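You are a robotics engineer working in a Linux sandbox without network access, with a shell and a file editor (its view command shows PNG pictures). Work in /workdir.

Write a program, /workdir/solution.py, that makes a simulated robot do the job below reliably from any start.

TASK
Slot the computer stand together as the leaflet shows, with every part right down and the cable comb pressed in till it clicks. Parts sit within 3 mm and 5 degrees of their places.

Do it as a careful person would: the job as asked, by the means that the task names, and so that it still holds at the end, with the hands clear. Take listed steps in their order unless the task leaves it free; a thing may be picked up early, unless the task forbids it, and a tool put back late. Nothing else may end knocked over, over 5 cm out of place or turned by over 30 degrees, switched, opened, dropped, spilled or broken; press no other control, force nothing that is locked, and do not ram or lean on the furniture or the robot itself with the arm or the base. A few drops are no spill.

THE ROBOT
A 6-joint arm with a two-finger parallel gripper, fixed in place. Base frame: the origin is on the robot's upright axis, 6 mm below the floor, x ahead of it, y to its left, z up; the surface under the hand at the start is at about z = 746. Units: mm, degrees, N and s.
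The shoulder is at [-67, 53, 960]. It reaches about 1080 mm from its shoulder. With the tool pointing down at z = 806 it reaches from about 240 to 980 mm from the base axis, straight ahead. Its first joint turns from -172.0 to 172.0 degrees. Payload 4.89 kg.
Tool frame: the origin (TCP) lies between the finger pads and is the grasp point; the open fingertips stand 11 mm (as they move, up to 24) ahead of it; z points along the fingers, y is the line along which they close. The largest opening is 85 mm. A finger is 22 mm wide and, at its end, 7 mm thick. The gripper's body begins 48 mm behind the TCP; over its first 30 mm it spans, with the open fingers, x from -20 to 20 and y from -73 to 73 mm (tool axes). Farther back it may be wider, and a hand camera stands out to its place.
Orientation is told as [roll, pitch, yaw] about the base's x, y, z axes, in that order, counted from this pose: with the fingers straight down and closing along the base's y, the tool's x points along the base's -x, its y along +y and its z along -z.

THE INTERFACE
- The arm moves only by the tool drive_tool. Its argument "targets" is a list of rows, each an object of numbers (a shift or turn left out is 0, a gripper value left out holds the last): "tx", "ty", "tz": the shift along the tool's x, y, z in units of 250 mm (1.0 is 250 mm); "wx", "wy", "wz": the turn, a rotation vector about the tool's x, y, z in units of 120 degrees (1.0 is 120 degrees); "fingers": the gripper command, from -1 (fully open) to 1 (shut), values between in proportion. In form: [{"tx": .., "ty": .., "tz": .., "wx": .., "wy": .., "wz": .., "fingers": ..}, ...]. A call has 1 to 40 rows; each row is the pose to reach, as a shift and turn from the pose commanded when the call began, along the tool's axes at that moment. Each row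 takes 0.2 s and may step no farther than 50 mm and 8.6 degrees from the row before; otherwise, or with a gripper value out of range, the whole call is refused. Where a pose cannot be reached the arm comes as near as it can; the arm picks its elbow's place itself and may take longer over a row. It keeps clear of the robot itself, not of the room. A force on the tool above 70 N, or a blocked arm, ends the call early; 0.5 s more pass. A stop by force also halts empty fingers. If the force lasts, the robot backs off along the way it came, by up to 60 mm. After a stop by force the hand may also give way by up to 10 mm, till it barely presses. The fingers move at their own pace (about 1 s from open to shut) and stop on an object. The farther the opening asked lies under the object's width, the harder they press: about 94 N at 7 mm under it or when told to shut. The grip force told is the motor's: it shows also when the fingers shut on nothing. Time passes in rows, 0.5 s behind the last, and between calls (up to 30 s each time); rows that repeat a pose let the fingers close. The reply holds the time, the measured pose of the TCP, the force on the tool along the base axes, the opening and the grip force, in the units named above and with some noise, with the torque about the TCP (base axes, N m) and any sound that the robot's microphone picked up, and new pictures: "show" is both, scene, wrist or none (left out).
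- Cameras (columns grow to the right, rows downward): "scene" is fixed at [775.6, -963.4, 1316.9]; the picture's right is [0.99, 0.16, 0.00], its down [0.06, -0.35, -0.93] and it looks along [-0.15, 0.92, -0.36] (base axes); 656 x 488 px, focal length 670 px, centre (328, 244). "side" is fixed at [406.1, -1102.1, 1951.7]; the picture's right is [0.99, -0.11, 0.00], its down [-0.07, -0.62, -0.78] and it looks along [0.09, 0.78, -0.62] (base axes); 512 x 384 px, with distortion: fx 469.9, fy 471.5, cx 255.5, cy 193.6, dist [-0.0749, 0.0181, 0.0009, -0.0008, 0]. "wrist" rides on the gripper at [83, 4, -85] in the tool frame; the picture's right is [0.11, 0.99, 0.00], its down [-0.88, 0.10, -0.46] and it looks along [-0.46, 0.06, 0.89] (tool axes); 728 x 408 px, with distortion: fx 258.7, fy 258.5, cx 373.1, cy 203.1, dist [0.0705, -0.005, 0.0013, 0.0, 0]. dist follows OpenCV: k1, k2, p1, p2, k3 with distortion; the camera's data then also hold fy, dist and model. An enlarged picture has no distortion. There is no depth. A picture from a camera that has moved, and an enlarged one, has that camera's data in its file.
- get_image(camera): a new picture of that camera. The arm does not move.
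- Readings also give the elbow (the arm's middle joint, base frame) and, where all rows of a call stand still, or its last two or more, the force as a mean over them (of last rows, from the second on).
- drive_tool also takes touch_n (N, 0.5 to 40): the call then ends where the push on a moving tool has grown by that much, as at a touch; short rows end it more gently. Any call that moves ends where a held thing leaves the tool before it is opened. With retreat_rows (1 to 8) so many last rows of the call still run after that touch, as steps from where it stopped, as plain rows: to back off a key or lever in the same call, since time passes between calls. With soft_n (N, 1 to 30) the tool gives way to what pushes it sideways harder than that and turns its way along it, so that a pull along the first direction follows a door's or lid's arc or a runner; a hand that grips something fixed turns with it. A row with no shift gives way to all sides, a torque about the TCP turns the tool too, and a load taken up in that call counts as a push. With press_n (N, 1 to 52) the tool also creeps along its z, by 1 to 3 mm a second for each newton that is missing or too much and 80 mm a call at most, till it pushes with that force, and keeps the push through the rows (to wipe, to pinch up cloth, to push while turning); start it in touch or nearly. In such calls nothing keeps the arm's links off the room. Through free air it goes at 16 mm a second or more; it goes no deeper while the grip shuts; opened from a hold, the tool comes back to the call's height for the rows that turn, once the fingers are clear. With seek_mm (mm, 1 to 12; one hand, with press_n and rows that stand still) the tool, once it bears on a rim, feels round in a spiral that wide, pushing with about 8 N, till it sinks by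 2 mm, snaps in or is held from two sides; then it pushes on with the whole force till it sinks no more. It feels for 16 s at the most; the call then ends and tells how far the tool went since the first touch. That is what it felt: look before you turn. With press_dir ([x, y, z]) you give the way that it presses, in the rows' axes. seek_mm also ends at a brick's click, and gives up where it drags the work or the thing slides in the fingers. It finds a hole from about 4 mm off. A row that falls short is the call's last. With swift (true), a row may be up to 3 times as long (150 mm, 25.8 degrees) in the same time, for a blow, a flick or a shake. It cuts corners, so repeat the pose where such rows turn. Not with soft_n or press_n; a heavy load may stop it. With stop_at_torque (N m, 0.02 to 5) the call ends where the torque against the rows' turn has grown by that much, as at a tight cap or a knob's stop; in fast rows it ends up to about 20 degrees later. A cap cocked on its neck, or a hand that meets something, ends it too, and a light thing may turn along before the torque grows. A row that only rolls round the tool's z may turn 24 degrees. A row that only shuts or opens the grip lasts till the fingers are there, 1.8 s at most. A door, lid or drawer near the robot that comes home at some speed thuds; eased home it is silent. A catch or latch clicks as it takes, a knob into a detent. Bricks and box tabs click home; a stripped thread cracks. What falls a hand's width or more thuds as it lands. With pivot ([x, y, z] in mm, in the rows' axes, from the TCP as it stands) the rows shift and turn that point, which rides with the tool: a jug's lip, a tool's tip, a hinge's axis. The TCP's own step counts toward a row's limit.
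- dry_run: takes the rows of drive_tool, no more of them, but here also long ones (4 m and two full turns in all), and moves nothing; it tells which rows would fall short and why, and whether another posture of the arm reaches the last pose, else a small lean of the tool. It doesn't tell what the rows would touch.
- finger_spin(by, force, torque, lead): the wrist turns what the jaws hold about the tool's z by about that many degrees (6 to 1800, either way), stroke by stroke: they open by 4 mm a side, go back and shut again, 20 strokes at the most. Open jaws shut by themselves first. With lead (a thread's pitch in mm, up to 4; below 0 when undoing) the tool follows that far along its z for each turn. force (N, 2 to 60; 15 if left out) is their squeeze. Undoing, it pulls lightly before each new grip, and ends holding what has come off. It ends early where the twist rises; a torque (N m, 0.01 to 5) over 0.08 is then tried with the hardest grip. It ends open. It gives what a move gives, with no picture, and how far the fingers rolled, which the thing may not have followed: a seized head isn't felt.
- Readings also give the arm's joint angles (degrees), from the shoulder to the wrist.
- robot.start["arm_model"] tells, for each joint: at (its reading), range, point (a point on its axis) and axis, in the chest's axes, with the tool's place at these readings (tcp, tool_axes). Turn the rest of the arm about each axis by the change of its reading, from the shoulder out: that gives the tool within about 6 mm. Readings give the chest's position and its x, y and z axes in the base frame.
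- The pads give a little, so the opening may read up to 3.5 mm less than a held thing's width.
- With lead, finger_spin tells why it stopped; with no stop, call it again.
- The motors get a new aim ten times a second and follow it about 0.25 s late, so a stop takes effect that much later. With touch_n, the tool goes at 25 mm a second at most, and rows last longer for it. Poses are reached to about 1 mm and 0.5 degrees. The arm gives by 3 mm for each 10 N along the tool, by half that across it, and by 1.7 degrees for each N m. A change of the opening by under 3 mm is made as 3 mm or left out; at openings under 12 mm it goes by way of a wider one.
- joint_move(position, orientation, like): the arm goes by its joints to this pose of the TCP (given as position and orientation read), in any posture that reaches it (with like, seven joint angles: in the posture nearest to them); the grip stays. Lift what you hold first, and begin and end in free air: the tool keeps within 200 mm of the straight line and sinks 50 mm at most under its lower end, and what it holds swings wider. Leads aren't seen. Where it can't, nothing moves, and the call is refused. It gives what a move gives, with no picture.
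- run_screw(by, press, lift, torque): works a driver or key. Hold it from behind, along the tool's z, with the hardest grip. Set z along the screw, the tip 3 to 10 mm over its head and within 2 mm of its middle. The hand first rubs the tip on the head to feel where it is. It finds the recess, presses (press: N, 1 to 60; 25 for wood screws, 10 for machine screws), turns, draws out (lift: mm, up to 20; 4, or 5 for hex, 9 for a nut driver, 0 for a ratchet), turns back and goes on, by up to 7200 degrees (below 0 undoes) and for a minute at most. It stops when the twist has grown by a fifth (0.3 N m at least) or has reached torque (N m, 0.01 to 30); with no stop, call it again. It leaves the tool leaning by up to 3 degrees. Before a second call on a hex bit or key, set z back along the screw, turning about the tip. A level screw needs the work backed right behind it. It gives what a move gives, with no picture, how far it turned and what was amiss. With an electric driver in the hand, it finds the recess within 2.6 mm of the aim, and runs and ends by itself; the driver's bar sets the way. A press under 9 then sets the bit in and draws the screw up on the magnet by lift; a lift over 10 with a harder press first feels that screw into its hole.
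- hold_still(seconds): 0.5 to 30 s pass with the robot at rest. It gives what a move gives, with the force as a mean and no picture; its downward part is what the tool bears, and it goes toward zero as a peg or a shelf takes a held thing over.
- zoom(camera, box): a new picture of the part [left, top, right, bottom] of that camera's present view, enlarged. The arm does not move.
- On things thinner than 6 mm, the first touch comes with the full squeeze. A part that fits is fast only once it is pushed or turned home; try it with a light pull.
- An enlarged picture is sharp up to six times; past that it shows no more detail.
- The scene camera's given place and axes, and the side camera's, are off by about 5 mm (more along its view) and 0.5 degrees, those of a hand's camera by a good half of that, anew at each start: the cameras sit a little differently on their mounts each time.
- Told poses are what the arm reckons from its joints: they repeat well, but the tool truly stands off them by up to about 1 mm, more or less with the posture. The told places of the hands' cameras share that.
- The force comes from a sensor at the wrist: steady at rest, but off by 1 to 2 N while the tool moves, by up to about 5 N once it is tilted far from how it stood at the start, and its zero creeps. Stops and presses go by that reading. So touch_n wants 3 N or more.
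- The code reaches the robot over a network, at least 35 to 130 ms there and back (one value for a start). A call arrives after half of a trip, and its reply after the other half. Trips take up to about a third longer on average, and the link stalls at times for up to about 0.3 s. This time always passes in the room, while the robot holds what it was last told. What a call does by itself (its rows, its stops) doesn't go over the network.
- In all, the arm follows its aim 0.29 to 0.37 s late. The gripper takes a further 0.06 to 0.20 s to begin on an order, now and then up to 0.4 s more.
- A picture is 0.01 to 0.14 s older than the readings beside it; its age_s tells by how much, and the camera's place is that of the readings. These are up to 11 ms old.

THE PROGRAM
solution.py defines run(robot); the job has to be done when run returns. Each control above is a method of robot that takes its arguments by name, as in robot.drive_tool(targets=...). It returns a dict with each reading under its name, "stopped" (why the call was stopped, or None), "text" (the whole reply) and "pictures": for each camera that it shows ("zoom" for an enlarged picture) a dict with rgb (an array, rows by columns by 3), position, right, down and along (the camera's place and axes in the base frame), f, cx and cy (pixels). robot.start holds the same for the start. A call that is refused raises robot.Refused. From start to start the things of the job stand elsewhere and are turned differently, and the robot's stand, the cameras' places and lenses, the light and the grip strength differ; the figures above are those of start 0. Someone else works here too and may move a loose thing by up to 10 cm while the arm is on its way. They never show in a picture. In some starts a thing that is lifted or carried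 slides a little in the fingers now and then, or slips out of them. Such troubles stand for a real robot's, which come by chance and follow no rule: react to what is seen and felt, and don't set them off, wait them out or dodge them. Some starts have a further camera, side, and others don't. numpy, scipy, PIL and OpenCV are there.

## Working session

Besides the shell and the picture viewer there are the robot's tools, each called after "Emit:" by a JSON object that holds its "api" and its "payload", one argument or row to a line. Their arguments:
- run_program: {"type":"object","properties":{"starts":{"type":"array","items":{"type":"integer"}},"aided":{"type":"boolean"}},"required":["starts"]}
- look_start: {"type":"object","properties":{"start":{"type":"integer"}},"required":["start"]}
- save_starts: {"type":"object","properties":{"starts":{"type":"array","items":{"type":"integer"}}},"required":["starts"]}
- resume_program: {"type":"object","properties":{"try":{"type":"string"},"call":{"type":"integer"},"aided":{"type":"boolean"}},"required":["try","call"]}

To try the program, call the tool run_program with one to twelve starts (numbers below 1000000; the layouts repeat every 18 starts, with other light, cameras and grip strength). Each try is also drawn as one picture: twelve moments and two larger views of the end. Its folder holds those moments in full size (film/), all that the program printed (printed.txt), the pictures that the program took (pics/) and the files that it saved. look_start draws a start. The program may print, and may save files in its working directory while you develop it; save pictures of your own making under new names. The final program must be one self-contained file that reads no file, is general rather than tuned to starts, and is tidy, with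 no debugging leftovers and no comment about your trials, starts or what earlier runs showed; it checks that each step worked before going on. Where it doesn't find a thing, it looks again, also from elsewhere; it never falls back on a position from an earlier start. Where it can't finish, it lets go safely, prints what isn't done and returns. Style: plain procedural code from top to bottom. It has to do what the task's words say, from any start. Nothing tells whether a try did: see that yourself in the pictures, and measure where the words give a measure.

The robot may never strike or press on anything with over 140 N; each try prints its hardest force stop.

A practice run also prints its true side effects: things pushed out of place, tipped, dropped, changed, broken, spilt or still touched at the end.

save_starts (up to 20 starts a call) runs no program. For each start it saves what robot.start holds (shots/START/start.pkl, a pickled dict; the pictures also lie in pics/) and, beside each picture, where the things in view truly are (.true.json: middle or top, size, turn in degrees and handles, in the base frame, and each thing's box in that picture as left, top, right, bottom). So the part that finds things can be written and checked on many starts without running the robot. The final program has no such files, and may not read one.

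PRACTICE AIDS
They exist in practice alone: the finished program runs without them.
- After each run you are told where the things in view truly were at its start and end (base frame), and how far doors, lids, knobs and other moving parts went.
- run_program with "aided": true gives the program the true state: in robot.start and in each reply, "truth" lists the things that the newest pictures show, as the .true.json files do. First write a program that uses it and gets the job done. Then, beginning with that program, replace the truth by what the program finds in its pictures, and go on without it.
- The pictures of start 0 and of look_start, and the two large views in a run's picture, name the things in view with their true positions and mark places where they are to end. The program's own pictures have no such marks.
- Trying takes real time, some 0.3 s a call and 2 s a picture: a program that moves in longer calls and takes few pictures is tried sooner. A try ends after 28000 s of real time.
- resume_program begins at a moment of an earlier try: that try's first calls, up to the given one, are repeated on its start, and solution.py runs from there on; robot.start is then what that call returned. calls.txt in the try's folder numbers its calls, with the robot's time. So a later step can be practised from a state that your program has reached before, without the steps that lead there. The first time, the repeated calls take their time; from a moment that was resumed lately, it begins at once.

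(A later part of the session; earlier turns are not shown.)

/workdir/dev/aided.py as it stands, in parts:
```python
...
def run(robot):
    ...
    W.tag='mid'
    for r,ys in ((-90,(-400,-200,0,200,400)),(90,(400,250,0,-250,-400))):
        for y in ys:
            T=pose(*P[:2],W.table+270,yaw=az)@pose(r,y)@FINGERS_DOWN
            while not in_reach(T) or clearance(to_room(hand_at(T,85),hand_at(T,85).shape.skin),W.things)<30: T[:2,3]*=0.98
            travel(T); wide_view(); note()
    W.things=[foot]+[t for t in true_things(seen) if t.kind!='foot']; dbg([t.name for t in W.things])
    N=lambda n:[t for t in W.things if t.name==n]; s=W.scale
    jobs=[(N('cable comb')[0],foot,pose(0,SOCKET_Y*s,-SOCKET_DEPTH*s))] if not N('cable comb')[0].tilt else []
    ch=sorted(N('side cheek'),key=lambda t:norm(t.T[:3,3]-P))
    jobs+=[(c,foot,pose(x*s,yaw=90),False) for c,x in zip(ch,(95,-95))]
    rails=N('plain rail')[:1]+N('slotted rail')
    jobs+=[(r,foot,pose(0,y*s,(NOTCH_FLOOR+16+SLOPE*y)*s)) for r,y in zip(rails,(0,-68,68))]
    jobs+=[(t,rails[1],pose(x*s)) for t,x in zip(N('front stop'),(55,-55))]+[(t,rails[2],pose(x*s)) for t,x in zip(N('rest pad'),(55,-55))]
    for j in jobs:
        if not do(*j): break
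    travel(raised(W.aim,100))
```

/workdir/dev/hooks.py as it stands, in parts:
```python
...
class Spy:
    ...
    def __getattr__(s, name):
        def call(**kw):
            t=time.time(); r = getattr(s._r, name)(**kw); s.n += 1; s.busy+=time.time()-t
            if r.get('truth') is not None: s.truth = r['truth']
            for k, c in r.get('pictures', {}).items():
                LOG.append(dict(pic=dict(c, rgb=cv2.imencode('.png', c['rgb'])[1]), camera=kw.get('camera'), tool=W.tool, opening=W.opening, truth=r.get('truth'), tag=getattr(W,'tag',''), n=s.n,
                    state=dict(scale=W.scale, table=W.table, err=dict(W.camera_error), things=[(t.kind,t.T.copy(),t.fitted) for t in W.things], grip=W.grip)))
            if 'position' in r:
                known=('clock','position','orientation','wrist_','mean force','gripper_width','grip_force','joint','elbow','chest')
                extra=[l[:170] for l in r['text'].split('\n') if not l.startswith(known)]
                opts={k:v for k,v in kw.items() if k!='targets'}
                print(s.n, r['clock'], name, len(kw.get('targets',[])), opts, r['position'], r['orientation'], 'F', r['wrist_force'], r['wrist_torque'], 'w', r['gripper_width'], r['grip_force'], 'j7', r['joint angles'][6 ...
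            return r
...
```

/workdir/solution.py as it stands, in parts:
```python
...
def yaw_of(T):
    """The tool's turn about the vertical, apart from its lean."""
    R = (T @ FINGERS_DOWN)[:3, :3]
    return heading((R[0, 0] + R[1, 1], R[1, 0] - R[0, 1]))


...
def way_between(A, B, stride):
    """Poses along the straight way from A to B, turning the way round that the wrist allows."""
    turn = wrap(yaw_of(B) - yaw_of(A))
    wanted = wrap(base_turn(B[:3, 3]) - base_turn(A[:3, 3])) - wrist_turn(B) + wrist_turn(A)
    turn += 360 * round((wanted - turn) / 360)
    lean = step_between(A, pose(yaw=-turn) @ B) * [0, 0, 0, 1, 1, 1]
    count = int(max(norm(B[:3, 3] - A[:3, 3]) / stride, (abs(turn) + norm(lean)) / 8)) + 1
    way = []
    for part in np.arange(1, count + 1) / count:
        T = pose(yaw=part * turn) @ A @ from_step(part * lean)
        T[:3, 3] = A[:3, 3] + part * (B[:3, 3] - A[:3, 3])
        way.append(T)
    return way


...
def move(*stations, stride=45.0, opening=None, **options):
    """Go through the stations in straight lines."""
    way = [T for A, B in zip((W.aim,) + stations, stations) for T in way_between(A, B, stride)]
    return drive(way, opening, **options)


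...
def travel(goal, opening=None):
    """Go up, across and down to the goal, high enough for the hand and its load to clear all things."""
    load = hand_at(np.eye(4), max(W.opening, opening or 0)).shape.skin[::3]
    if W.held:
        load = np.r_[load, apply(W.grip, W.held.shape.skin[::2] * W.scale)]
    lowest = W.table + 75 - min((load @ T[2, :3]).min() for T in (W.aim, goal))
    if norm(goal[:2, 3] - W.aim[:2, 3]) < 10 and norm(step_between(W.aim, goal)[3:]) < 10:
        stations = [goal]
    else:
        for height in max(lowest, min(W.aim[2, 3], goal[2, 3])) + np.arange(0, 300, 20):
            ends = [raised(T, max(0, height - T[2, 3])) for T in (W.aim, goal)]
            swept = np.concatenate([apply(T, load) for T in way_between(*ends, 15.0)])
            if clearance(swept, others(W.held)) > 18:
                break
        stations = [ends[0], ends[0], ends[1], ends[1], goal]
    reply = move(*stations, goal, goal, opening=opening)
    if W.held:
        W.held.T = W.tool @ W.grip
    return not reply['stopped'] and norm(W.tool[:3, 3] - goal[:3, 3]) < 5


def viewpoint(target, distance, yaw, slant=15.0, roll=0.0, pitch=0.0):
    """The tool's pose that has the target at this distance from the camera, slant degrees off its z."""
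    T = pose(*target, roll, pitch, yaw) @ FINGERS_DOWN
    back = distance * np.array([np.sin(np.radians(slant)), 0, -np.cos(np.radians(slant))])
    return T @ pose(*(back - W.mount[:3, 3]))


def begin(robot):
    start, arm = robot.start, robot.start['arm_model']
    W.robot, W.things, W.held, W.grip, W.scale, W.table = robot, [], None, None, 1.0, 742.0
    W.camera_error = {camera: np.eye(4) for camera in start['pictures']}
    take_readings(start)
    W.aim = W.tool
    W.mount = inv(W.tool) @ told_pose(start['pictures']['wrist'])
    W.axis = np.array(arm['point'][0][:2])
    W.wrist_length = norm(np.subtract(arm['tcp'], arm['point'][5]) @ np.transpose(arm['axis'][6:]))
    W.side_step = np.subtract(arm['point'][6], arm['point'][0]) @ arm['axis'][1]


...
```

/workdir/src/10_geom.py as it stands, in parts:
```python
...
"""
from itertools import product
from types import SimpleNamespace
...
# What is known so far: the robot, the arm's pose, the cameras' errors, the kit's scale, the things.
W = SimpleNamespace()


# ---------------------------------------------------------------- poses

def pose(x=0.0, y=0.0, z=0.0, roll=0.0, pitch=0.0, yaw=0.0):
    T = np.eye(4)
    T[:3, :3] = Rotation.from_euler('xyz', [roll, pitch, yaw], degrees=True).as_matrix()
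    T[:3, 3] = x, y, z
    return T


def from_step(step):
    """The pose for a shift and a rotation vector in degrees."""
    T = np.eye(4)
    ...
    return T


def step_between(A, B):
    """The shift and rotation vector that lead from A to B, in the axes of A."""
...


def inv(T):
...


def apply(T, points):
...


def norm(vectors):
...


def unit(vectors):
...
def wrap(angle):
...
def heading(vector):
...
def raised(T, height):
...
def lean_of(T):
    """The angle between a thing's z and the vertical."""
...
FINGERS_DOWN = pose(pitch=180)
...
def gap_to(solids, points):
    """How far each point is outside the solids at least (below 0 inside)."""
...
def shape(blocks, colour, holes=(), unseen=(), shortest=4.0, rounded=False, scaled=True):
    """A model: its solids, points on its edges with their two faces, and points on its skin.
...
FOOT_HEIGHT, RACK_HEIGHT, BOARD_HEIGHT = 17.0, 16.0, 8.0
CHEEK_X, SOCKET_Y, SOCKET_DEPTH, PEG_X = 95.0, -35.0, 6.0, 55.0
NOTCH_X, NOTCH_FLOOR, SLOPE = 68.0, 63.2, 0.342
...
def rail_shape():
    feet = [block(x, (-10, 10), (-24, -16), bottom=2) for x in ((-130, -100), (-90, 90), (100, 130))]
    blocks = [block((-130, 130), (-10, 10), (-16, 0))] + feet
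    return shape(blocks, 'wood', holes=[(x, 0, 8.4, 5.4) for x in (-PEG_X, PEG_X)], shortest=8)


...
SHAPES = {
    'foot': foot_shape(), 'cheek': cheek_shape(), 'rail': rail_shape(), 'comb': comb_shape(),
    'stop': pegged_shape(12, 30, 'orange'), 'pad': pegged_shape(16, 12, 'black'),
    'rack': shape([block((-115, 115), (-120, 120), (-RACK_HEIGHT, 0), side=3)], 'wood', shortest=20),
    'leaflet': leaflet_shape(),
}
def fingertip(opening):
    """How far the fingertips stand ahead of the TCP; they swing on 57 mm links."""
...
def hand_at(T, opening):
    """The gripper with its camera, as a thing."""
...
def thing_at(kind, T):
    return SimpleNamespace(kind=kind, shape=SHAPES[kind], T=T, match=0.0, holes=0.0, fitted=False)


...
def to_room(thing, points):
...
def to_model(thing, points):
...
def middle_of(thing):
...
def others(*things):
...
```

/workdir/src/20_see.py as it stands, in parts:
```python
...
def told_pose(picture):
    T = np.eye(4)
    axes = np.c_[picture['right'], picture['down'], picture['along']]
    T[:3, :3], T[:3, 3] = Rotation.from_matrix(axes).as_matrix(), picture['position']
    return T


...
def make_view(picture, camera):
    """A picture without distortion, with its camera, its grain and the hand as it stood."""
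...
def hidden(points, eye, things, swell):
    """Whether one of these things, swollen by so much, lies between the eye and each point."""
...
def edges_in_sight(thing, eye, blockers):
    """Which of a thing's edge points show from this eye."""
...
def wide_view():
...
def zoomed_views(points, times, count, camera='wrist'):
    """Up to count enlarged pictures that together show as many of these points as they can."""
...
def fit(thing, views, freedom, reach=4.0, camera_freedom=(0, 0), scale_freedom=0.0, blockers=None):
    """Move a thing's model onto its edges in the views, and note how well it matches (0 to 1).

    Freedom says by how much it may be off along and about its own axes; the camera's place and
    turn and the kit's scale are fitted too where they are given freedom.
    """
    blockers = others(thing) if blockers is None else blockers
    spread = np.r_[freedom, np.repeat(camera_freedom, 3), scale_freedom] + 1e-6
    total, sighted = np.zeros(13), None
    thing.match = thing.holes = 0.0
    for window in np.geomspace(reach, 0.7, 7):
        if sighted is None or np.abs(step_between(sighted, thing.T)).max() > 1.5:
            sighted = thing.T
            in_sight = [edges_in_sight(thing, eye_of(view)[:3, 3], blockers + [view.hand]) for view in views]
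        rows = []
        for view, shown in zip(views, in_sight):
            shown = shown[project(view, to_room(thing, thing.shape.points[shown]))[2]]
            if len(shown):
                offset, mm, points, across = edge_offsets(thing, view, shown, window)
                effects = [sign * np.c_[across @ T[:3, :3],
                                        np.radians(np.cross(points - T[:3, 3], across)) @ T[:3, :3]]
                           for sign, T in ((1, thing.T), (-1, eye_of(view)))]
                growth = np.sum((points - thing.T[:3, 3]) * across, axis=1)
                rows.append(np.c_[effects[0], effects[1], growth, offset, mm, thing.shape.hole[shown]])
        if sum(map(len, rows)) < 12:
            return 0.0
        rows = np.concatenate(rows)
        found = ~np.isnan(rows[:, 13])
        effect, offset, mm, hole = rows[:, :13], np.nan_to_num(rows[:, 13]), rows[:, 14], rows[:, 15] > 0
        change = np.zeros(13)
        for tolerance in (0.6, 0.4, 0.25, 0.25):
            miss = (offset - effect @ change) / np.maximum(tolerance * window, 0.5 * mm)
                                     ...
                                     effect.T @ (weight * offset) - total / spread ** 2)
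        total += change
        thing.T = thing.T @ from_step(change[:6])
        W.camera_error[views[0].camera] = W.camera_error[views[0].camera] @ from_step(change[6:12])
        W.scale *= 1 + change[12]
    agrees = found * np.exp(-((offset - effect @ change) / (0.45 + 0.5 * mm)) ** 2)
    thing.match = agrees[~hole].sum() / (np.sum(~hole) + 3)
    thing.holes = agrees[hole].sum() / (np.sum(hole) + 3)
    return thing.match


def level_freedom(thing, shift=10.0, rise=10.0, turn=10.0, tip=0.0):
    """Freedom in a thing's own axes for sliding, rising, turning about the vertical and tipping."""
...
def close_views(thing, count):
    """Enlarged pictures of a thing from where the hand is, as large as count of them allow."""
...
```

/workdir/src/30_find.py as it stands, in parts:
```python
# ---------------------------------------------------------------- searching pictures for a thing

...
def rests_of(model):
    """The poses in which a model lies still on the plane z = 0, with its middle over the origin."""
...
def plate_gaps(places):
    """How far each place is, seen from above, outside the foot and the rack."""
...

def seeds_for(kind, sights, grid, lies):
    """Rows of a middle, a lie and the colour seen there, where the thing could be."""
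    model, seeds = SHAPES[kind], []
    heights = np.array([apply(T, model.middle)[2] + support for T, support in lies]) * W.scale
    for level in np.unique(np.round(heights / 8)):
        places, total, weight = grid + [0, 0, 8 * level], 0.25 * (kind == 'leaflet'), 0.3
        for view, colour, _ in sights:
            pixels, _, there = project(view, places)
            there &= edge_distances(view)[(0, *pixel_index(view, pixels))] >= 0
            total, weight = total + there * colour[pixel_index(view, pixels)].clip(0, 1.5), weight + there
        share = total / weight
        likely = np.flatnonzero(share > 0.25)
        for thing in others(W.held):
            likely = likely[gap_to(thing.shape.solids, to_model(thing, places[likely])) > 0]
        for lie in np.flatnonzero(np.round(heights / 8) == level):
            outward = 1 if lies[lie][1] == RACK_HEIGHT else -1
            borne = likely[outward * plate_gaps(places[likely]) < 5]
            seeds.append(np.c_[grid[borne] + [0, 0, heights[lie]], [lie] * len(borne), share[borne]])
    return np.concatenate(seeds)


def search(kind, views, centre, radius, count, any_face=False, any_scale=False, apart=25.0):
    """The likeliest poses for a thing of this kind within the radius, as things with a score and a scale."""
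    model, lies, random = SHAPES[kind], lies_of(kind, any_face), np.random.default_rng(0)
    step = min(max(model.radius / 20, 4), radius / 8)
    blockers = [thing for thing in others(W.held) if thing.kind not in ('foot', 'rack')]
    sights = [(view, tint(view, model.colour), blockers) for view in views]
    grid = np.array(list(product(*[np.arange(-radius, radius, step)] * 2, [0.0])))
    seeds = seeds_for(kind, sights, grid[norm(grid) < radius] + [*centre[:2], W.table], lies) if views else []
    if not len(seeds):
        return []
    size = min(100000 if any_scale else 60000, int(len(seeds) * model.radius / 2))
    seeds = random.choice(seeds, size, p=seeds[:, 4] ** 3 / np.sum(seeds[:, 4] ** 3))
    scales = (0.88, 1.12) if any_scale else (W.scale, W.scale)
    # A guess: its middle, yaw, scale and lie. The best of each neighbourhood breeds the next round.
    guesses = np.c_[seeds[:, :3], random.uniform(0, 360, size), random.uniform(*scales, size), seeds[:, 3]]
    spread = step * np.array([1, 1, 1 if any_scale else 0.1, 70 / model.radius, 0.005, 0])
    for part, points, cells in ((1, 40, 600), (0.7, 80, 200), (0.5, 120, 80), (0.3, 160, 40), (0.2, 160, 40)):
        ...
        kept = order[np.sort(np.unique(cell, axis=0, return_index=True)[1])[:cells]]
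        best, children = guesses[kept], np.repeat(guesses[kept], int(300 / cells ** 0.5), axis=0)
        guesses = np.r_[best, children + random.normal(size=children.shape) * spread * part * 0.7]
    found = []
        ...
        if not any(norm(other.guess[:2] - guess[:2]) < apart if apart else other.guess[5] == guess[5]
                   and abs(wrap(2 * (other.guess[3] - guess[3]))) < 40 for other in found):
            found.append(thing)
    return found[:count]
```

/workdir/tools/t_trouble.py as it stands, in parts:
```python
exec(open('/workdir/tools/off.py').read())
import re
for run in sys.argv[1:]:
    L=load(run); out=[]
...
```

```bash
cd /workdir
cat > src/40_move.py <<'EOF'
# ---------------------------------------------------------------- moving

def take_readings(reply):
    W.tool = pose(*reply['position'], *reply['orientation']) @ FINGERS_DOWN
    W.opening = reply['gripper_width']
    for line in reply['text'].splitlines():
        if line.startswith('heard'):
            W.sounds += [sound for sound in re.findall('snap|click|pop', line)]
    return reply


def begin(robot):
    start, arm = robot.start, robot.start['arm_model']
    W.robot, W.things, W.spots, W.sounds = robot, [], [], []
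    W.foot, W.held, W.grip, W.scale, W.table = None, None, None, 1.0, 742.0
    W.camera_error = {camera: np.eye(4) for camera in start['pictures']}
    take_readings(start)
    W.aim = W.tool
    W.mount = inv(W.tool) @ told_pose(start['pictures']['wrist'])
    joints, axes = np.array(arm['point']), np.array(arm['axis'])
    W.shoulder = joints[0] + start['chest position']
    W.arm_length = sum(norm(np.cross(joints[k + 1] - joints[k], axes[1])) for k in (2, 3))
    W.side_step = (joints[6] - joints[0]) @ axes[1]
    W.link_length = abs((joints[6] - joints[5]) @ axes[5])
    W.hand_length = (arm['tcp'] - joints[5]) @ axes[6]


def posture(T):
    """For a pose of the tool: the first and last joints' angles, the arm's stretch, the wrist's housings."""
    wrist = T[:3, 3] - W.hand_length * T[:3, 2] - W.shoulder
    first = np.arctan2(wrist[1], wrist[0]) - np.arcsin(min(W.side_step / norm(wrist[:2]), 1))
    sideways = np.array([-np.sin(first), np.cos(first), 0])
    knuckle = wrist - W.link_length * unit(np.cross(T[:3, 2], sideways))
    return SimpleNamespace(first=np.degrees(first), last=heading(sideways @ T[:3, 1::-1]),
                           stretch=norm(knuckle - W.side_step * sideways),
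                           housings=W.shoulder + [knuckle, knuckle - W.side_step * sideways])


def in_reach(T):
    arm = posture(T)
    return 200 < arm.stretch < W.arm_length - 6 and abs(arm.last) < 170


def clearance(points, obstacles, floor=True):
    """The least gap between these points and the obstacles or the table, up to 40 mm."""
    least = min(40.0, points[:, 2].min() - W.table) if floor else 40.0
    for thing in obstacles:
        near = points[norm(points - middle_of(thing)) < thing.shape.radius + 50]
        if len(near):
            doubt = 8 * (thing.kind == 'leaflet')
            least = min(least, gap_to(thing.shape.solids, to_model(thing, near)).min() - doubt)
    return least


def hand_points(T, opening):
    """Points on the hand and the wrist."""
    ball = 60 * unit(np.array(list(product((-1, 0, 1), repeat=3))))
    return np.concatenate([apply(T, hand_at(T, opening).shape.skin), *(posture(T).housings[:, None] + ball)])


def loaded_points(T, opening):
    """Points on the hand, the wrist and what the hand holds."""
    load = [apply(T @ W.grip, W.held.shape.skin * W.scale)] if W.held else []
    return np.concatenate([hand_points(T, opening), *load])


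def is_free(T, gap=20.0):
    """Whether the hand can go to this pose with room to spare."""
    points = loaded_points(T, W.opening)
    return in_reach(T) and points[:, 2].min() > W.table + 60 and clearance(points, others(W.held)) > gap


def yaw_of(T):
    """The tool's turn about the vertical, apart from its lean."""
    R = (T @ FINGERS_DOWN)[:3, :3]
    return heading((R[0, 0] + R[1, 1], R[1, 0] - R[0, 1]))


def way_between(A, B, stride):
    """Poses along the straight way from A to B, turning the way round that the wrist allows."""
    turn, a, b = wrap(yaw_of(B) - yaw_of(A)), posture(A), posture(B)
    turn += 360 * round((wrap(b.first - a.first) - b.last + a.last - turn) / 360)
    lean = step_between(A, pose(yaw=-turn) @ B) * [0, 0, 0, 1, 1, 1]
    count = int(max(norm(B[:3, 3] - A[:3, 3]) / stride, (abs(turn) + norm(lean)) / 8)) + 1
    way = []
    for part in np.arange(1, count + 1) / count:
        T = pose(yaw=part * turn) @ A @ from_step(part * lean)
        T[:3, 3] = A[:3, 3] + part * (B[:3, 3] - A[:3, 3])
        beyond = posture(T).stretch - max(W.arm_length - 6, a.stretch, b.stretch)
        T[:2, 3] -= 1.1 * max(beyond, 0) * unit(T[:2, 3] - W.shoulder[:2])
        way += [T] if beyond < 0 else [between((way or [A])[-1], T), T]
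    return way


def between(A, B):
    return A @ from_step(step_between(A, B) / 2)


def drive(way, opening=None, **options):
    """Send poses as rows; gives why they were stopped. Rows count from W.aim, the pose last commanded."""
    for first in range(0, len(way), 20):
        chunk = way[first:first + 20]
        steps = [step_between(W.aim, T) / np.repeat([250, 120], 3) for T in chunk]
        rows = [dict(zip(('tx', 'ty', 'tz', 'wx', 'wy', 'wz'), step.tolist())) for step in steps]
        if opening is not None:
            rows[0]['fingers'] = float(np.clip(1 - opening / 42.5, -1, 1))
        stopped = take_readings(W.robot.drive_tool(targets=rows, **options))['stopped']
        W.aim = chunk[-1]
        if stopped:
            on_line = 'touch_n' in options and 'line' in stopped
            W.aim = raised(W.aim, W.tool[2, 3] - W.aim[2, 3]) if on_line else W.tool
        if W.held:
            W.held.T = W.tool @ W.grip
            if 'left the tool' in (stopped or '') or W.opening < 4:
                lose(W.held)
                raise Setback('it slipped out of the fingers')
        if stopped:
            return stopped


def move(*stations, stride=45.0, opening=None, **options):
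    """Go through the stations in straight lines."""
    way = [T for A, B in zip((W.aim,) + stations, stations) for T in way_between(A, B, stride)]
    return drive(way, opening, **options)


def set_fingers(opening):
    drive([W.aim], opening)


def travel(goal, opening=None):
    """Go up, across and down to the goal, high enough for the hand and its load to clear all things."""
    stations, apart = [goal], step_between(W.aim, goal)
    if norm(goal[:2, 3] - W.aim[:2, 3]) > 8 or norm(apart[3:]) > 5:
        for height in min(W.aim[2, 3], goal[2, 3]) + np.arange(0, 400, 15):
            ends = [raised(T, max(0, height - T[2, 3])) for T in (W.aim, goal)]
            swept = np.concatenate([loaded_points(T, max(W.opening, opening or 0))[k % 3::3]
                                    for k, T in enumerate([ends[0]] + way_between(*ends, 15.0))])
            if swept[:, 2].min() > W.table + 65 and clearance(swept, others(W.held)) > 18:
                break
        for T in ends:
            T[:2, 3] -= 1.2 * max(posture(T).stretch - W.arm_length + 4, 0) * unit(T[:2, 3] - W.shoulder[:2])
        stations = [ends[0], ends[0], ends[1], ends[1], goal]
    if move(*stations, goal, goal, opening=opening) or norm(W.tool[:3, 3] - goal[:3, 3]) > 5:
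        raise Setback('the arm was stopped on its way')
    play = np.repeat([0.65, 0.35], 3)
    W.aim = W.tool @ from_step(step_between(W.tool, W.aim).clip(-play, play))


def viewpoint(target, distance, yaw, slant=15.0, roll=0.0, pitch=0.0):
    """The tool's pose that has the target at this distance from the camera, slant degrees off its z."""
    T = pose(*target, roll, pitch, yaw) @ FINGERS_DOWN
    back = distance * np.array([np.sin(np.radians(slant)), 0, -np.cos(np.radians(slant))])
    return T @ pose(*(back - W.mount[:3, 3]))


EOF
cat > src/50_look.py <<'EOF'
# ---------------------------------------------------------------- finding the things

def wide_views(poses):
    """A whole picture from each pose, or from a free place higher up and nearer to the robot."""
    views = []
    for T in poses:
        for back in range(0, 200, 20):
            station = pose(*-back * unit(T[:2, 3]), 0.6 * back) @ T
            if is_free(station, 30):
                travel(station, None if W.held else 85)
                views.append(wide_view())
                break
    return views


def ring(radius, height, bearings, turn=0.0):
    return [pose(yaw=bearing) @ pose(radius, 0, W.table + height, yaw=turn) @ FINGERS_DOWN
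            for bearing in bearings]


def poses_around(place, distance):
    place = [*place[:2], W.table]
    return [viewpoint(place, distance, heading(place) + turn, 22) for turn in (-110, 0, 110)]


def look_at(thing, opening=None, distance=None):
    """Enlarged pictures of a thing from two sides from which it is in plain sight."""
    middle, large = middle_of(thing), thing.shape.radius > 50
    points = to_room(thing, thing.shape.skin[::7])
    points = points[points[:, 2] >= middle[2]]
    outward = pose(*middle, yaw=heading(middle))
    options = []
    for turn, (slant, side), lean in product(range(-150, 181, 30), ((5, 50), (24, 0), (5, -50)), (0, 15, 30, 42)):
        T = viewpoint(middle, distance or (230 if large else 200), yaw_of(W.aim) + turn, slant) @ pose(y=side)
        T = outward @ pose(pitch=-lean) @ inv(outward) @ T
        if in_reach(T):
            eye = (T @ W.mount)[:3, 3]
            cost = abs(turn) / 150 + abs(posture(T).last) / 300 + lean / 30
            options.append((cost + 5 * hidden(points, eye, others(thing), 0).mean(), T, unit(eye - middle)))
    views, rays = [], []
    for _, T, ray in sorted(options, key=lambda option: option[0]):
        if len(rays) < 2 and all(ray @ other < 0.94 for other in rays) and is_free(T):
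            travel(T, opening)
            views += close_views(thing, 2 if large else 1)
            rays.append(ray)
    return views


def best_fit(guesses, views, reach, **freedom):
    """Of several guesses at one thing, the one that matches best once it is fitted."""
    for guess in guesses:
        fit(guess, views, level_freedom(guess, **freedom), reach)
    return max(guesses, key=lambda guess: guess.match + 0.3 * guess.score, default=None)


def foot_among(guesses, views):
    """The guess whose slots and socket show that it is the foot, turned the right way round."""
    feet = []
    for guess, turn in product(guesses, (0, 180)):
        foot, W.scale = thing_at('foot', guess.T @ pose(yaw=turn)), guess.guess[4]
        fit(foot, views, level_freedom(foot), 10, scale_freedom=0 if W.foot else 0.05)
        feet.append((foot.match * foot.holes, foot, W.scale))
    merit, foot, W.scale = max(feet, key=lambda entry: entry[0], default=(0, None, W.scale))
    return foot if merit > 0.06 else None


def find_foot():
    """Find the foot and the leaflet from high above the place that the scene camera looks at."""
    scene = make_view(W.robot.start['pictures']['scene'], 'scene')
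    eye, ray = scene.told[:3, 3], scene.told[:3, 2]
    spot, views = eye + ray * (W.table - eye[2]) / ray[2], []
    for radius, height, turns in ((660, 390, (5, -15, -35)), (560, 340, (-55, -25, -5, 20))):
        views += wide_views(ring(radius, height, heading(spot) + np.array(turns)))
        foot = foot_among(search('foot', views, spot, 650, 4, any_scale=True), views)
        if foot:
            W.foot, W.things, W.table = foot, [foot], foot.T[2, 3] - FOOT_HEIGHT * W.scale
            guesses = search('leaflet', views + [scene], foot.T[:3, 3], 600, 3)
            guesses = [guess for guess in guesses if guess.score > max(0.25, 0.8 * guesses[0].score)]
            W.things += [best_fit(guesses, views, 20, rise=0)] if guesses else []
            return
    raise Setback('the foot was not found')


def calibrate():
    """Fit the foot, the kit's scale and the hand camera's seat together, to pictures from many sides."""
    place, views = W.foot.T[:3, 3], []
    for distance, turn, roll, pitch in ((300, 0, 0, 0), (240, -80, 0, 0), (240, 70, 0, 0),
                                        (240, 0, 20, 12), (240, 0, -20, -12), (170, 0, 0, 0)):
        T = viewpoint(place, distance, heading(place) + turn, 18, roll, pitch)
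        T = next((T for T in (pose(*-back * unit(place[:2])) @ T for back in (0, 40, 80)) if is_free(T)), None)
        if T is not None:
            travel(T)
            views += close_views(W.foot, 2)
    for reach in (10, 5, 2):
        fit(W.foot, views, level_freedom(W.foot), reach, (4, 0.5), 0.05)
    if W.foot.match < 0.45:
        raise Setback('the foot could not be measured')
    W.table = W.foot.T[2, 3] - FOOT_HEIGHT * W.scale


def move_stand(old):
    """Take the parts that are in place along with the foot, which stood at the old pose."""
    for thing in W.things:
        if thing.seat is not None:
            thing.T = W.foot.T @ inv(old) @ thing.T


def fit_foot(views):
    """Follow a small shift of the foot; tells whether it is still about where it was."""
    old = W.foot.T
    if fit(W.foot, views, level_freedom(W.foot, rise=0.1), 7) < 0.45:
        W.foot.T = old
    move_stand(old)
    return W.foot.match >= 0.45


def find_foot_again():
    old, known = W.foot.T, W.things
    for distance in (340, 420):
        views = wide_views(poses_around(old[:3, 3], distance))
        W.things = [thing for thing in others(W.foot) if thing.seat is None]
        foot = foot_among(search('foot', views, old[:3, 3], 220, 4), views)
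        W.things = known
        if foot:
            W.foot.T = foot.T
            move_stand(old)
            if fit_foot(look_at(W.foot, distance=290)):
                return
            old = W.foot.T
    raise Setback('the foot was lost')


def list_missing(kind, views, centre, radius, any_face):
    """Add the likeliest places of the things of this kind that are not yet known; gives further ones."""
    missing = KIT[kind] - sum(thing.kind == kind for thing in W.things)
    guesses = search(kind, views, centre, radius, missing + 3, any_face) if missing else []
    if SHAPES[kind].colour == 'wood':
        best_fit(guesses, views, 6, rise=0.3)
        guesses.sort(key=lambda guess: -guess.match - guess.ends / 2)
    spare = []
    for guess in guesses:
        if guess.score > (0.45 if guess.shape.colour == 'wood' else 0.12) and not overlaps(guess):
            (W.things if missing else spare).append(guess)
            missing = max(missing - 1, 0)
    return spare


def survey(turn=0.0):
    """Pictures of all the table that is in reach."""
    bearing = heading(W.foot.T[:3, 3])
    return wide_views(ring(510, 270, bearing + np.linspace(-32, 34, 4), turn)
                      + ring(790, 270, bearing + np.linspace(32, -32, 6), turn))


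def take_stock():
    views = survey()
    for thing in others(W.foot):
        fit(thing, views, level_freedom(thing, rise=0), 12)
    for kind in KIT:
        list_missing(kind, views, W.foot.T[:3, 3], 700, False)


def lose(part):
    """Strike a part that is no longer where it was thought to be, and remember that place."""
    W.things, W.lost_at = others(part), middle_of(part)
    W.held = None if W.held is part else W.held


def measure(part):
    """Look closely at a loose part, to see exactly how it lies; tells whether it is there."""
    views = look_at(part, 50)
    if part.shape.radius < 50:
        known, W.things = W.things, others(part)
        guess = best_fit(search(part.kind, views, middle_of(part), 25, 8, True, apart=0), views, 3, rise=1)
        W.things = known
        if not guess or guess.score < 0.15:
            return False
        part.T = guess.T
    fit(part, views, level_freedom(part), 7 if part.shape.radius > 50 else 2)
    tipped = thing_at(part.kind, part.T)
    if fit(tipped, views, level_freedom(part, tip=10), 6, blockers=others(part)) > part.match + 0.1:
        vars(part).update(vars(tipped))
    part.slotted = part.holes > 0.35
    return part.match > 0.6 and part.ends > 0.3


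def fetch(kind, slotted):
    """Find and measure a loose part. If it is not where it was, look around there, and then everywhere."""
    spare, unwanted = [], []
    for turn in ('near', 0.0, 70.0, -70.0, None):
        while True:
            loose = [thing for thing in others(*unwanted) if thing.kind == kind and thing.seat is None]
            loose.sort(key=lambda thing: (kind == 'rail' and (thing.holes > 0.3) != slotted, -thing.score))
            spare = [guess for guess in spare if not overlaps(guess)]
            if not loose + spare:
                break
            part = loose[0] if loose else spare.pop(0)
            W.things = others(part) + [part]
            if not measure(part):
                lose(part)
            elif kind == 'rail' and lean_of(part.T) < 20 and part.slotted != slotted:
                unwanted.append(part)
            else:
                return part
        if turn == 'near' and W.lost_at is not None:
            spare = list_missing(kind, wide_views(poses_around(W.lost_at, 330)), W.lost_at, 260, True)
        elif turn not in ('near', None):
            spare = list_missing(kind, survey(turn), W.foot.T[:3, 3], 700, True)
    raise GiveUp('it was not found')


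EOF
cat > src/60_hold.py <<'EOF'
# ---------------------------------------------------------------- taking hold

# Where the fingers can close on each part: the point between them, the roll and yaw that turn the
# closing line from the part's y, the width there, and a cost. A rail is held off its middle, so that
# the hand's camera sees its end.
HOLDS = {
    'comb': [((0, 0, 15), 0, 0, 18, 0), ((0, 0, 15), 0, 90, 32, 1)],
    'stop': [((0, 0, 18), 0, 0, 20, 0), ((0, 0, 18), 0, 90, 24, 0.3)],
    'pad': [((0, 0, 8.5), 0, 0, 20, 0), ((0, 0, 8.5), 0, 90, 32, 0.3)],
    'cheek': [((8, 0, 52), 0, 0, 9, 0), ((-25, 0, 48), 0, 0, 9, 1), ((85.2, 0, 97), 0, 90, 13.6, 6)],
    'rail': [((x, 0, -9), 0, 0, 20, abs(abs(x) - 45) / 30) for x in (-75, -45, 0, 45, 75)]
    + [((0, 0, -12), 90, 0, 24, 0)],
}


def grasps_of(part):
    """Ways to hold a part as it lies: a cost, the tool's pose in the part's axes, the width, the opening."""
    grasps = []
    for (point, roll, yaw, width, cost), tilt, flip in product(HOLDS[part.kind], range(0, 360, 5), (0, 180)):
        G = pose(*np.multiply(point, W.scale), roll=roll, yaw=yaw) @ pose(pitch=tilt) @ pose(yaw=flip) @ FINGERS_DOWN
        lean, width = 180 - lean_of(part.T @ G), width * W.scale
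        blind = {'rail': point[0] * G[0, 0] <= 0, 'cheek': G[0, 0] > 0.5}.get(part.kind, False)
        for depth, room in product((6, 3, 0, -3, -6, -9) if lean < 57 else (), (16, 8)):
            grasps.append((cost + lean / 20 + 1.5 * blind + (6 - depth) / 6 + (16 - room) / 10,
                           G @ pose(z=depth * W.scale - fingertip(width)), width, width + room))
    return grasps


def grips_well(part, G, width, opening):
    """Whether both pads bear on enough of the part, and the open hand is clear of it."""
    face = np.array(list(product(range(-10, 11, 2), [width / 2 - 1.5], fingertip(width) - np.arange(1, 30, 2))))
    solids, hand = part.shape.solids, hand_at(G, opening).shape.skin
    areas = [4 * np.sum(gap_to(solids, apply(G, face * [1, side, 1]) / W.scale) < 0) for side in (1, -1)]
    return min(areas) >= 40 and gap_to(solids, apply(G, hand) / W.scale).min() > 0.8


def crowding(part, T, width, opening, support=None):
    """A cost for how near the hand comes to other things at this pose; infinite where it cannot go."""
    if not (in_reach(T) and in_reach(raised(T, 60))):
        return np.inf
    points = np.r_[hand_points(T, opening), hand_points(T, width), hand_points(raised(T, 25), opening)]
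    if clearance(points, others(part)) < 1.2:
        return np.inf
    beside = [thing for thing in others(part, support) if thing.kind not in ('foot', 'rack')]
    return max(0, 7 - clearance(points, beside, floor=False)) / 2.5


def plan(part, goals, steepest, support=None):
    """The best grasp that takes the part from where it lies to one of the goals, with that goal."""
    grasps, best, least, at_part, tried = grasps_of(part), None, np.inf, {}, 0
    if not grasps or not goals:
        return None
    upward = np.array([grasp[1][:3, 2] for grasp in grasps]) @ np.array([goal[2, :3] for goal in goals]).T
    leans = np.degrees(np.arccos(np.clip(-upward, -1, 1)))
    costs = np.array([[grasp[0]] for grasp in grasps]) + np.where(leans < steepest, leans / 15, np.inf)
    costs += [lean_of(goal) / 10 for goal in goals]
    for i, j in zip(*np.unravel_index(np.argsort(costs, axis=None, kind='stable'), costs.shape)):
        if costs[i, j] >= least or tried > (300 if best else 4000):
            break
        _, G, width, opening = grasps[i]
        if i not in at_part:
            at_part[i] = crowding(part, part.T @ G, width, opening) if grips_well(part, G, width, opening) else np.inf
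        if costs[i, j] + at_part[i] < least:
            tried += 1
            cost = costs[i, j] + at_part[i] + crowding(part, goals[j] @ G, width, opening, support)
            cost += sum(abs(posture(T @ G).last) for T in (part.T, goals[j])) / 700
            if cost < least:
                least, best = cost, SimpleNamespace(G=G, width=width, opening=opening, goal=goals[j], index=j)
    return best


def still_there(part, freedom):
    """Fit the part to a new look from where the hand is; tells whether it shows."""
    fit(part, close_views(part, 2 if part.shape.radius > 50 else 1), freedom, 4)
    return part.match > 0.5 and part.ends > 0.2


def close_on(part, T, width):
    """Lower the open fingers round the part to this pose, and shut them."""
    travel(raised(T, 30))
    move(T, stride=4, touch_n=5)
    if W.tool[2, 3] - T[2, 3] > 4:
        raise Setback('the fingers met something on the way down')
    move(W.aim)
    set_fingers(0)
    if not width - 4 < W.opening < width + 2.5:
        raise Setback('the fingers did not close on it')


def pick(part, way):
    """Take the part in the planned way, and lift it off what bears it."""
    W.room = way.opening
    travel(raised(part.T @ way.G, 45), way.opening)
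    if not still_there(part, level_freedom(part, 3, 0, 1)):
        raise Setback('it has moved')
    close_on(part, part.T @ way.G, way.width)
    # The fingers centre and square the part; along their faces it stays as it lay.
    left = step_between(W.tool, part.T @ way.G) * [1, 0, 1, 0, 1, 0]
    grip = from_step(left) @ inv(way.G)
    part.T = W.tool @ grip
    if part.kind == 'rail' and not still_there(part, level_freedom(part, 3, 1, 1)):
        raise Setback('it has moved')
    sole = to_room(part, part.shape.skin)[:, 2].min()
    if plate_gaps([middle_of(part)])[0] > 20 and sole < W.table + 12:
        W.spots.append([*middle_of(part)[:2], sole])
    W.held, W.grip = part, grip
    move(raised(W.aim, 16), stride=4)


def let_go():
    """Open the fingers a little and go up."""
    W.held = None
    set_fingers(max(W.room, W.opening))
    move(raised(W.aim, 15), stride=8)
    move(raised(W.aim, 45), stride=20)


def resting_places(part, upright_only=False):
    """Poses in which the part can be set down, nearer to upright than it is, with room around it."""
    if part.kind == 'rail':
        rests = [pose(roll=roll) for roll in (0, 28, -28, 118, -118)]
    else:
        rests = [T for T in rests_of(part.shape) if np.abs(T[2, :3]).max() > 0.99]
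    if part.kind == 'cheek':
        rests = [T for T in rests if abs(T[2, 1]) > 0.99]
    else:
        rests = [T for T in rests if lean_of(T) < max(lean_of(part.T) - 30, 1)]
    spots = W.spots + [to_room(W.foot, (0, 40, 0))]
    for rack in (thing for thing in W.things if thing.kind == 'rack' and part.shape.radius > 50):
        spots += list(to_room(rack, list(product((-75, 0, 75), (-80, 0, 80), [0]))))
    places = []
    for spot, yaw, rest in product(sorted(spots, key=lambda spot: abs(norm(spot[:2]) - 680)), range(0, 360, 30), rests):
        skin = apply(rest, part.shape.skin * W.scale)
        T = pose(*spot, yaw=yaw) @ pose(*-skin.mean(0)[:2], 3 - skin[:, 2].min()) @ rest
        points = apply(T, part.shape.skin * W.scale)
        beside = [thing for thing in others(part) if thing.kind not in ('foot', 'rack')]
        if clearance(points, others(part)) > 1 and clearance(points, beside, floor=False) > 30:
            places.append(T)
    return places


def set_down(goal):
    """Lower the held part till it touches, and let it go."""
    T = goal @ inv(W.grip)
    travel(raised(T, 20))
    move(raised(T, -14), stride=1.5, touch_n=4)
    part, W.held = W.held, None
    set_fingers(W.opening + 6)
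    move(W.aim @ pose(z=-25), stride=5)
    let_go()
    lose(part)


def turn_up(part):
    """Lay a part down so that it is easier to put in. A rail is rolled past its tipping point."""
    way = plan(part, resting_places(part), 63)
    if not way:
        raise Setback('there is no way to take hold of it')
    pick(part, way)
    set_down(way.goal)


EOF
cat > src/70_main.py <<'EOF'
# ---------------------------------------------------------------- putting together

# How far each part goes in from where it first meets its seat.
ENTRY = {'comb': 6.0, 'cheek': 11.0, 'rail': 24.0, 'stop': 10.0, 'pad': 10.0}


def rail_seat(y):
    return 0, y, NOTCH_FLOOR + 16 + SLOPE * y


# The leaflet's steps: the part, its kind, what it goes on, and its place on that.
STEPS = [
    ('cable comb', 'comb', 'foot', (0, SOCKET_Y, -SOCKET_DEPTH)),
    ('right cheek', 'cheek', 'foot', (CHEEK_X, 0, 0)),
    ('left cheek', 'cheek', 'foot', (-CHEEK_X, 0, 0)),
    ('middle rail', 'rail', 'foot', rail_seat(0)),
    ('front rail', 'rail', 'foot', rail_seat(-NOTCH_X)),
    ('rear rail', 'rail', 'foot', rail_seat(NOTCH_X)),
    ('right stop', 'stop', 'front rail', (PEG_X, 0, 0)),
    ('left stop', 'stop', 'front rail', (-PEG_X, 0, 0)),
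    ('right pad', 'pad', 'rear rail', (PEG_X, 0, 0)),
    ('left pad', 'pad', 'rear rail', (-PEG_X, 0, 0)),
]


def clicked():
    return bool(W.sounds) and W.sounds[-1] != 'pop'


def measure_grip(part):
    """See how the part sits in the fingers: it may have slid down."""
    large = part.shape.radius > 50
    views = close_views(part, 2 if large else 1)
    squeezed = np.abs(W.grip[1, :2]) > 0.7
    freedom = np.r_[np.where(squeezed, 1, 4 * large), 6, 3 * (large and squeezed[0]), 0, 1]
    guesses = [thing_at(part.kind, raised(W.tool @ W.grip, -slide)) for slide in (0, 4, 8, 12, 16)]
    matches = [fit(guess, views, freedom, 3, blockers=others(part)) for guess in guesses]
    best = guesses[np.argmax(matches - 0.01 * np.arange(len(guesses)))]
    if best.match > 0.5:
        part.T, W.grip = best.T, inv(W.tool) @ best.T


def refit(thing, views, freedom):
    """Fit a part that is in place again, if it shows well enough."""
    old = thing.T
    if fit(thing, views, freedom, 3) < 0.55:
        thing.T = old


def measure_seat(part, base, seat):
    """From just above it, find the pose that the held part has to go to."""
    bearers = [thing for thing in W.things if thing.kind == 'cheek'] if part.kind == 'rail' else [base]
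    for last in (False, True):
        travel(raised(base.T @ seat @ inv(W.grip), ENTRY[part.kind] + 25))
        eye, blockers = (W.tool @ W.mount)[:3, 3], W.things + [hand_at(W.tool, W.opening)]
        points = [to_room(thing, thing.shape.points[edges_in_sight(thing, eye, [b for b in blockers if b is not thing])])
                  for thing in bearers]
        views = [wide_view()] + zoomed_views(np.concatenate(points), 2.2, 3 if part.shape.radius > 50 else 2)
        if fit_foot(views) or last:
            break
        find_foot_again()
    measure_grip(part)
    if part.kind != 'rail':
        if base is not W.foot:
            refit(base, views, (2, 1, 0.3, 0, 0, 0.3))
        return base.T @ seat
    # A rail goes where the notches of the two cheeks are, a hair away from their higher walls.
    for cheek in bearers:
        refit(cheek, views, (0.1, 0.05, 0, 1, 0, 0.05))
    goal = base.T @ seat
    notches = [apply(inv(goal) @ cheek.T, (seat[1, 3] - 0.2, 0, seat[2, 3] - 16)) for cheek in bearers]
    return goal @ pose(*np.mean(notches, axis=0)[:2], yaw=wrap(2 * heading(notches[0] - notches[1])) / 2)


def push(T, depths, home):
    """Push down by aiming below the pose, deeper each time till home() holds; then ease off."""
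    for depth in depths:
        floor = raised(W.aim, max(T[2, 3] - depth, W.tool[2, 3] - 32) - W.aim[2, 3])
        move(floor, floor, stride=2.5, **({'touch_n': 40} if depth < 13 else {}))
        height = W.tool[2, 3] - T[2, 3]
        move(raised(W.aim, W.tool[2, 3] - 1 - W.aim[2, 3]), stride=4)
        if home(height):
            return True
    return False


def press_home(part, T):
    """Push the held part right down, with the tool going to this pose."""
    if 180 - lean_of(T) > 30:
        return push(T, (3,), lambda height: True)
    if part.kind == 'comb':
        return push(T, (6, 11, 17), lambda height: clicked())
    for x, y in ((0, 0), (1, 0.7), (-1, -0.7), (-1.5, 0.7), (1.5, -0.7)):
        beside = pose(*part.T[:2, :2] @ (x, y)) @ T
        move(raised(beside, W.aim[2, 3] - T[2, 3]))
        if push(T, (5, 12), lambda height: height < 1.5):
            return True
    return False


def insert(part, base, seat):
    """Bring the held part to its seat, feel for the opening and push the part in."""
    goal = measure_seat(part, base, seat)
    entry = ENTRY[part.kind] * W.scale
    for x, y in ((0, 0), (0, 2), (0, -2), (2.5, 0), (-2.5, 0), (0, 4), (0, -4)):
        T = goal @ pose(x, y) @ inv(W.grip)
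        travel(raised(T, entry + 4))
        move(raised(T, -1), stride=2.5, touch_n=8)
        if W.tool[2, 3] - T[2, 3] < entry - 0.8:
            press_home(part, T)
            part.base, part.seat = base, seat
            let_go()
            return
        move(raised(W.aim, 4))
    move(raised(W.aim, 20))
    raise Setback('it did not go into its seat')


def offset_of(part):
    """How far a part that has been put in is off its seat: along and about its own axes."""
    views = look_at(part, 50) + [wide_view()]
    if not fit_foot(views):
        find_foot_again()
        views = look_at(part, 50)
    if part.base is not W.foot:
        refit(part.base, views, (2, 1, 0.3, 0, 0, 0.3))
    goal, large = part.base.T @ part.seat, part.shape.radius > 50
    guesses = [thing_at(part.kind, T) for T in (goal, part.T, raised(goal, 4), raised(goal, 9))]
    freedom = (3, 3, 6, 3 if part.kind == 'cheek' else 0, 3 * large, 3)
    matches = [fit(guess, views, freedom, 4, blockers=others(part)) for guess in guesses]
    part.T = guesses[np.argmax(matches)].T
    if max(matches) < 0.55:
        lose(part)
        raise Setback('it did not stay in its seat')
    return step_between(goal, part.T)


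def is_seated(part):
    off = offset_of(part)
    high = off[2] + abs(np.radians(off[4])) * 60
    return high < 1.6 and norm(off[:2]) < 1.3 and abs(off[3]) < 1.2 and (part.kind != 'comb' or clicked())


def correct(part):
    """Take hold of a part that is not quite in place, straighten it and push it down again."""
    goal = part.base.T @ part.seat
    part.T = goal @ pose(*step_between(goal, part.T)[:3])
    way = plan(part, [goal], 25, part.base)
    if not way:
        raise Setback('there is no way to take hold of it')
    W.room = way.opening
    if part.kind == 'comb':
        T = goal @ pose(z=20 * W.scale + fingertip(0), yaw=yaw_of(way.G)) @ FINGERS_DOWN
        travel(raised(T, 30), 0)
        move(T, stride=3, touch_n=5)
        push(T, (8, 13, 17), lambda height: clicked())
        move(raised(W.aim, 50), stride=15)
        return
    travel(raised(part.T @ way.G, 45), way.opening)
    close_on(part, part.T @ way.G, way.width)
    press_home(part, goal @ way.G)
    let_go()


def install(name, kind, base, place, part=None):
    """Do one step, or go on with a part that is in already, until the part is seen to sit right."""
    turns = (90,) if kind == 'cheek' else (0, 180)
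    seats = [pose(*np.multiply(place, W.scale), yaw=turn) for turn in turns]
    trouble, corrections = 'it does not sit right', 0
    for _ in range(12):
        try:
            if part is None or all(thing is not part for thing in W.things) or not (W.held or part.base):
                part = fetch(kind, slotted=name != 'middle rail')
                way = plan(part, [base.T @ seat for seat in seats], 56 if kind == 'cheek' else 31, base)
                if not way:
                    turn_up(part)
                    continue
                pick(part, way)
            if W.held:
                insert(part, base, min(seats, key=lambda seat: norm(step_between(base.T @ seat, way.goal)[3:])))
            if is_seated(part) or corrections >= 2 and is_near(part):
                return part
            corrections += 1
            correct(part)
        except Setback as setback:
            trouble = str(setback)
            if not W.held:
                let_go()
    raise GiveUp(trouble)


def is_near(part):
    off = step_between(part.base.T @ part.seat, part.T)
    return norm(off[:3]) < 2.7 and norm(off[3:]) < 4 and (part.kind != 'comb' or clicked())


def withdraw():
    """Put down what is held, and take the hand up and away."""
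    if W.held:
        places = [T for T in resting_places(W.held) if crowding(W.held, T @ inv(W.grip), W.opening, W.room) < np.inf]
        if places:
            set_down(places[0])
        else:
            move(raised(W.aim, W.table - W.aim[2, 3]), stride=4, touch_n=4)
            let_go()
    place = W.aim[:2, 3] * min(1, 650 / norm(W.aim[:2, 3]))
    travel(pose(*place, W.table + 320, yaw=yaw_of(W.aim)) @ FINGERS_DOWN)


def run(robot):
    begin(robot)
    placed, name = {}, 'foot'
    try:
        find_foot()
        calibrate()
        take_stock()
        placed['foot'] = W.foot
        for name, kind, base, place in STEPS:
            placed[name] = install(name, kind, placed[base], place)
        for name, kind, base, place in STEPS[3:6]:
            placed[name] = install(name, kind, placed[base], place, placed.pop(name))
        print('The stand is together.')
    except (Setback, GiveUp, robot.Refused) as trouble:
        print(f'Stopped at the {name}: {trouble}.')
        print('Not done:', ', '.join(step[0] for step in STEPS if step[0] not in placed))
    try:
        withdraw()
    except (Setback, robot.Refused) as trouble:
        print(f'The hand could not withdraw: {trouble}.')
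EOF
python3 - <<'EOF'
s=open('/workdir/src/10_geom.py').read()
s=s.replace("from itertools import product","import re\nfrom itertools import product")
s=s.replace('''W = SimpleNamespace()

''','''W = SimpleNamespace()


class Setback(Exception):
    """A move did not do what it was meant to; the step can be tried again."""


class GiveUp(Exception):
    """The step cannot be done."""

''')
s=s.replace("T=T, match=0.0, holes=0.0, fitted=False)","T=T, score=0.0, match=0.0, holes=0.0, ends=0.0,\n                           base=None, seat=None)")
s=s.replace("((-130, -100), (-90, 90), (100, 130))","((-130, -99.7), (-90.3, 90.3), (99.7, 130))")
open('/workdir/src/10_geom.py','w').write(s)
s=open('/workdir/src/20_see.py').read()
s=s.replace("thing.match = thing.holes = 0.0","thing.match = thing.holes = thing.ends = 0.0")
s=s.replace("growth, offset, mm, thing.shape.hole[shown]])","growth, offset, mm, thing.shape.hole[shown],\n                                  np.abs(thing.shape.along[shown, 0]) < 0.5])")
s=s.replace("    return thing.match\n","    thing.ends = (agrees @ rows[:, 16] + 1) / (rows[:, 16].sum() + 2)\n    return thing.match\n")
s=s.replace("""    \"\"\"Move a thing's model onto its edges in the views, and note how well it matches (0 to 1).

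    Freedom""","""    \"\"\"Move a thing's model onto its edges in the views; gives how well it matches (0 to 1).

    How well its holes match, and the edges that cross its length, is noted too.
    Freedom""")
open('/workdir/src/20_see.py','w').write(s)
s=open('/workdir/src/30_find.py').read()
s=s.replace("def seeds_for(kind, sights, grid, lies):","def seeds_for(kind, sights, grid, lies, anywhere):")
s=s.replace("borne = likely[outward * plate_gaps(places[likely]) < 5]","borne = likely[(outward * plate_gaps(places[likely]) < 5) | anywhere]")
s=s.replace("    seeds = seeds_for(kind, sights, grid[norm(grid) < radius] + [*centre[:2], W.table], lies) if views else []\n",
"    grid = grid[norm(grid) < radius] + [*centre[:2], W.table]\n    seeds = seeds_for(kind, sights, grid, lies, any_face) if views else []\n")
s=s.replace("def search(",'''def overlaps(guess):
    """Whether a guess lies in a known thing of its kind."""
    model = guess.shape
    core = to_room(guess, model.middle + 0.6 * (model.skin - model.middle))
    return clearance(core, [thing for thing in others(guess) if thing.kind == guess.kind], floor=False) < -1


def search(''')
s=s.replace("""                   and abs(wrap(2 * (other.guess[3] - guess[3]))) < 40 for other in found):
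""","""                   and abs(wrap(2 * (other.guess[3] - guess[3]))) < 40 for other in found) and not overlaps(thing):
""")
open('/workdir/src/30_find.py','w').write(s)
s=open('/workdir/src/40_move.py').read()
s=s.replace("    W.foot, W.held, W.grip, W.scale, W.table = None, None, None, 1.0, 742.0\n","    W.foot = W.held = W.grip = W.lost_at = None\n    W.scale, W.table, W.room = 1.0, 742.0, 85.0\n")
s=s.replace("[sound for sound in re.findall('snap|click|pop', line)]","re.findall('snap|click|pop', line)")
open('/workdir/src/40_move.py','w').write(s)
EOF
grep -h "heard" runs/011*/moves.txt | sed "s/.*\['heard/heard/" | cut -c1-40 | sort | uniq -c; python3 -c "
import pickle; print(list(pickle.load(open('shots/1/start.pkl','rb')).keys()))"; grep -h "left the tool" runs/011*/moves.txt | cut -c1-400
```

```text
      3 heard: pop']
      3 heard: snap', "stopped in row 5: the for
     12 heard: snap']
      1 heard: thud', 'stopped in row 8: the hel
['stopped', 'text', 'clock', 'position', 'orientation', 'wrist_force', 'wrist_torque', 'gripper_width', 'grip_force', 'joint angles', 'elbow', 'chest position', 'chest axes', 'pictures', 'arm_model']
212 258.6 drive_tool 18 {} [660.0, 268.5, 933.2] [0.1, -0.3, 7.8] F [0.7, 0.0, 0.1] [0.02, 0.1, 0.0] w 0.0 52.1 j7 4.5 ['heard: thud', 'stopped in row 8: the held thing left the tool; the commanded pose is now the measured one']
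207 236.8 drive_tool 3 {} [595.9, 543.6, 805.7] [0.2, -0.1, 86.3] F [0.2, -0.9, 1.0] [0.1, 0.01, 0.01] w 0.0 28.7 j7 -51.1 ['stopped in row 3: the held thing left the tool; the commanded pose is now the measured one']
```

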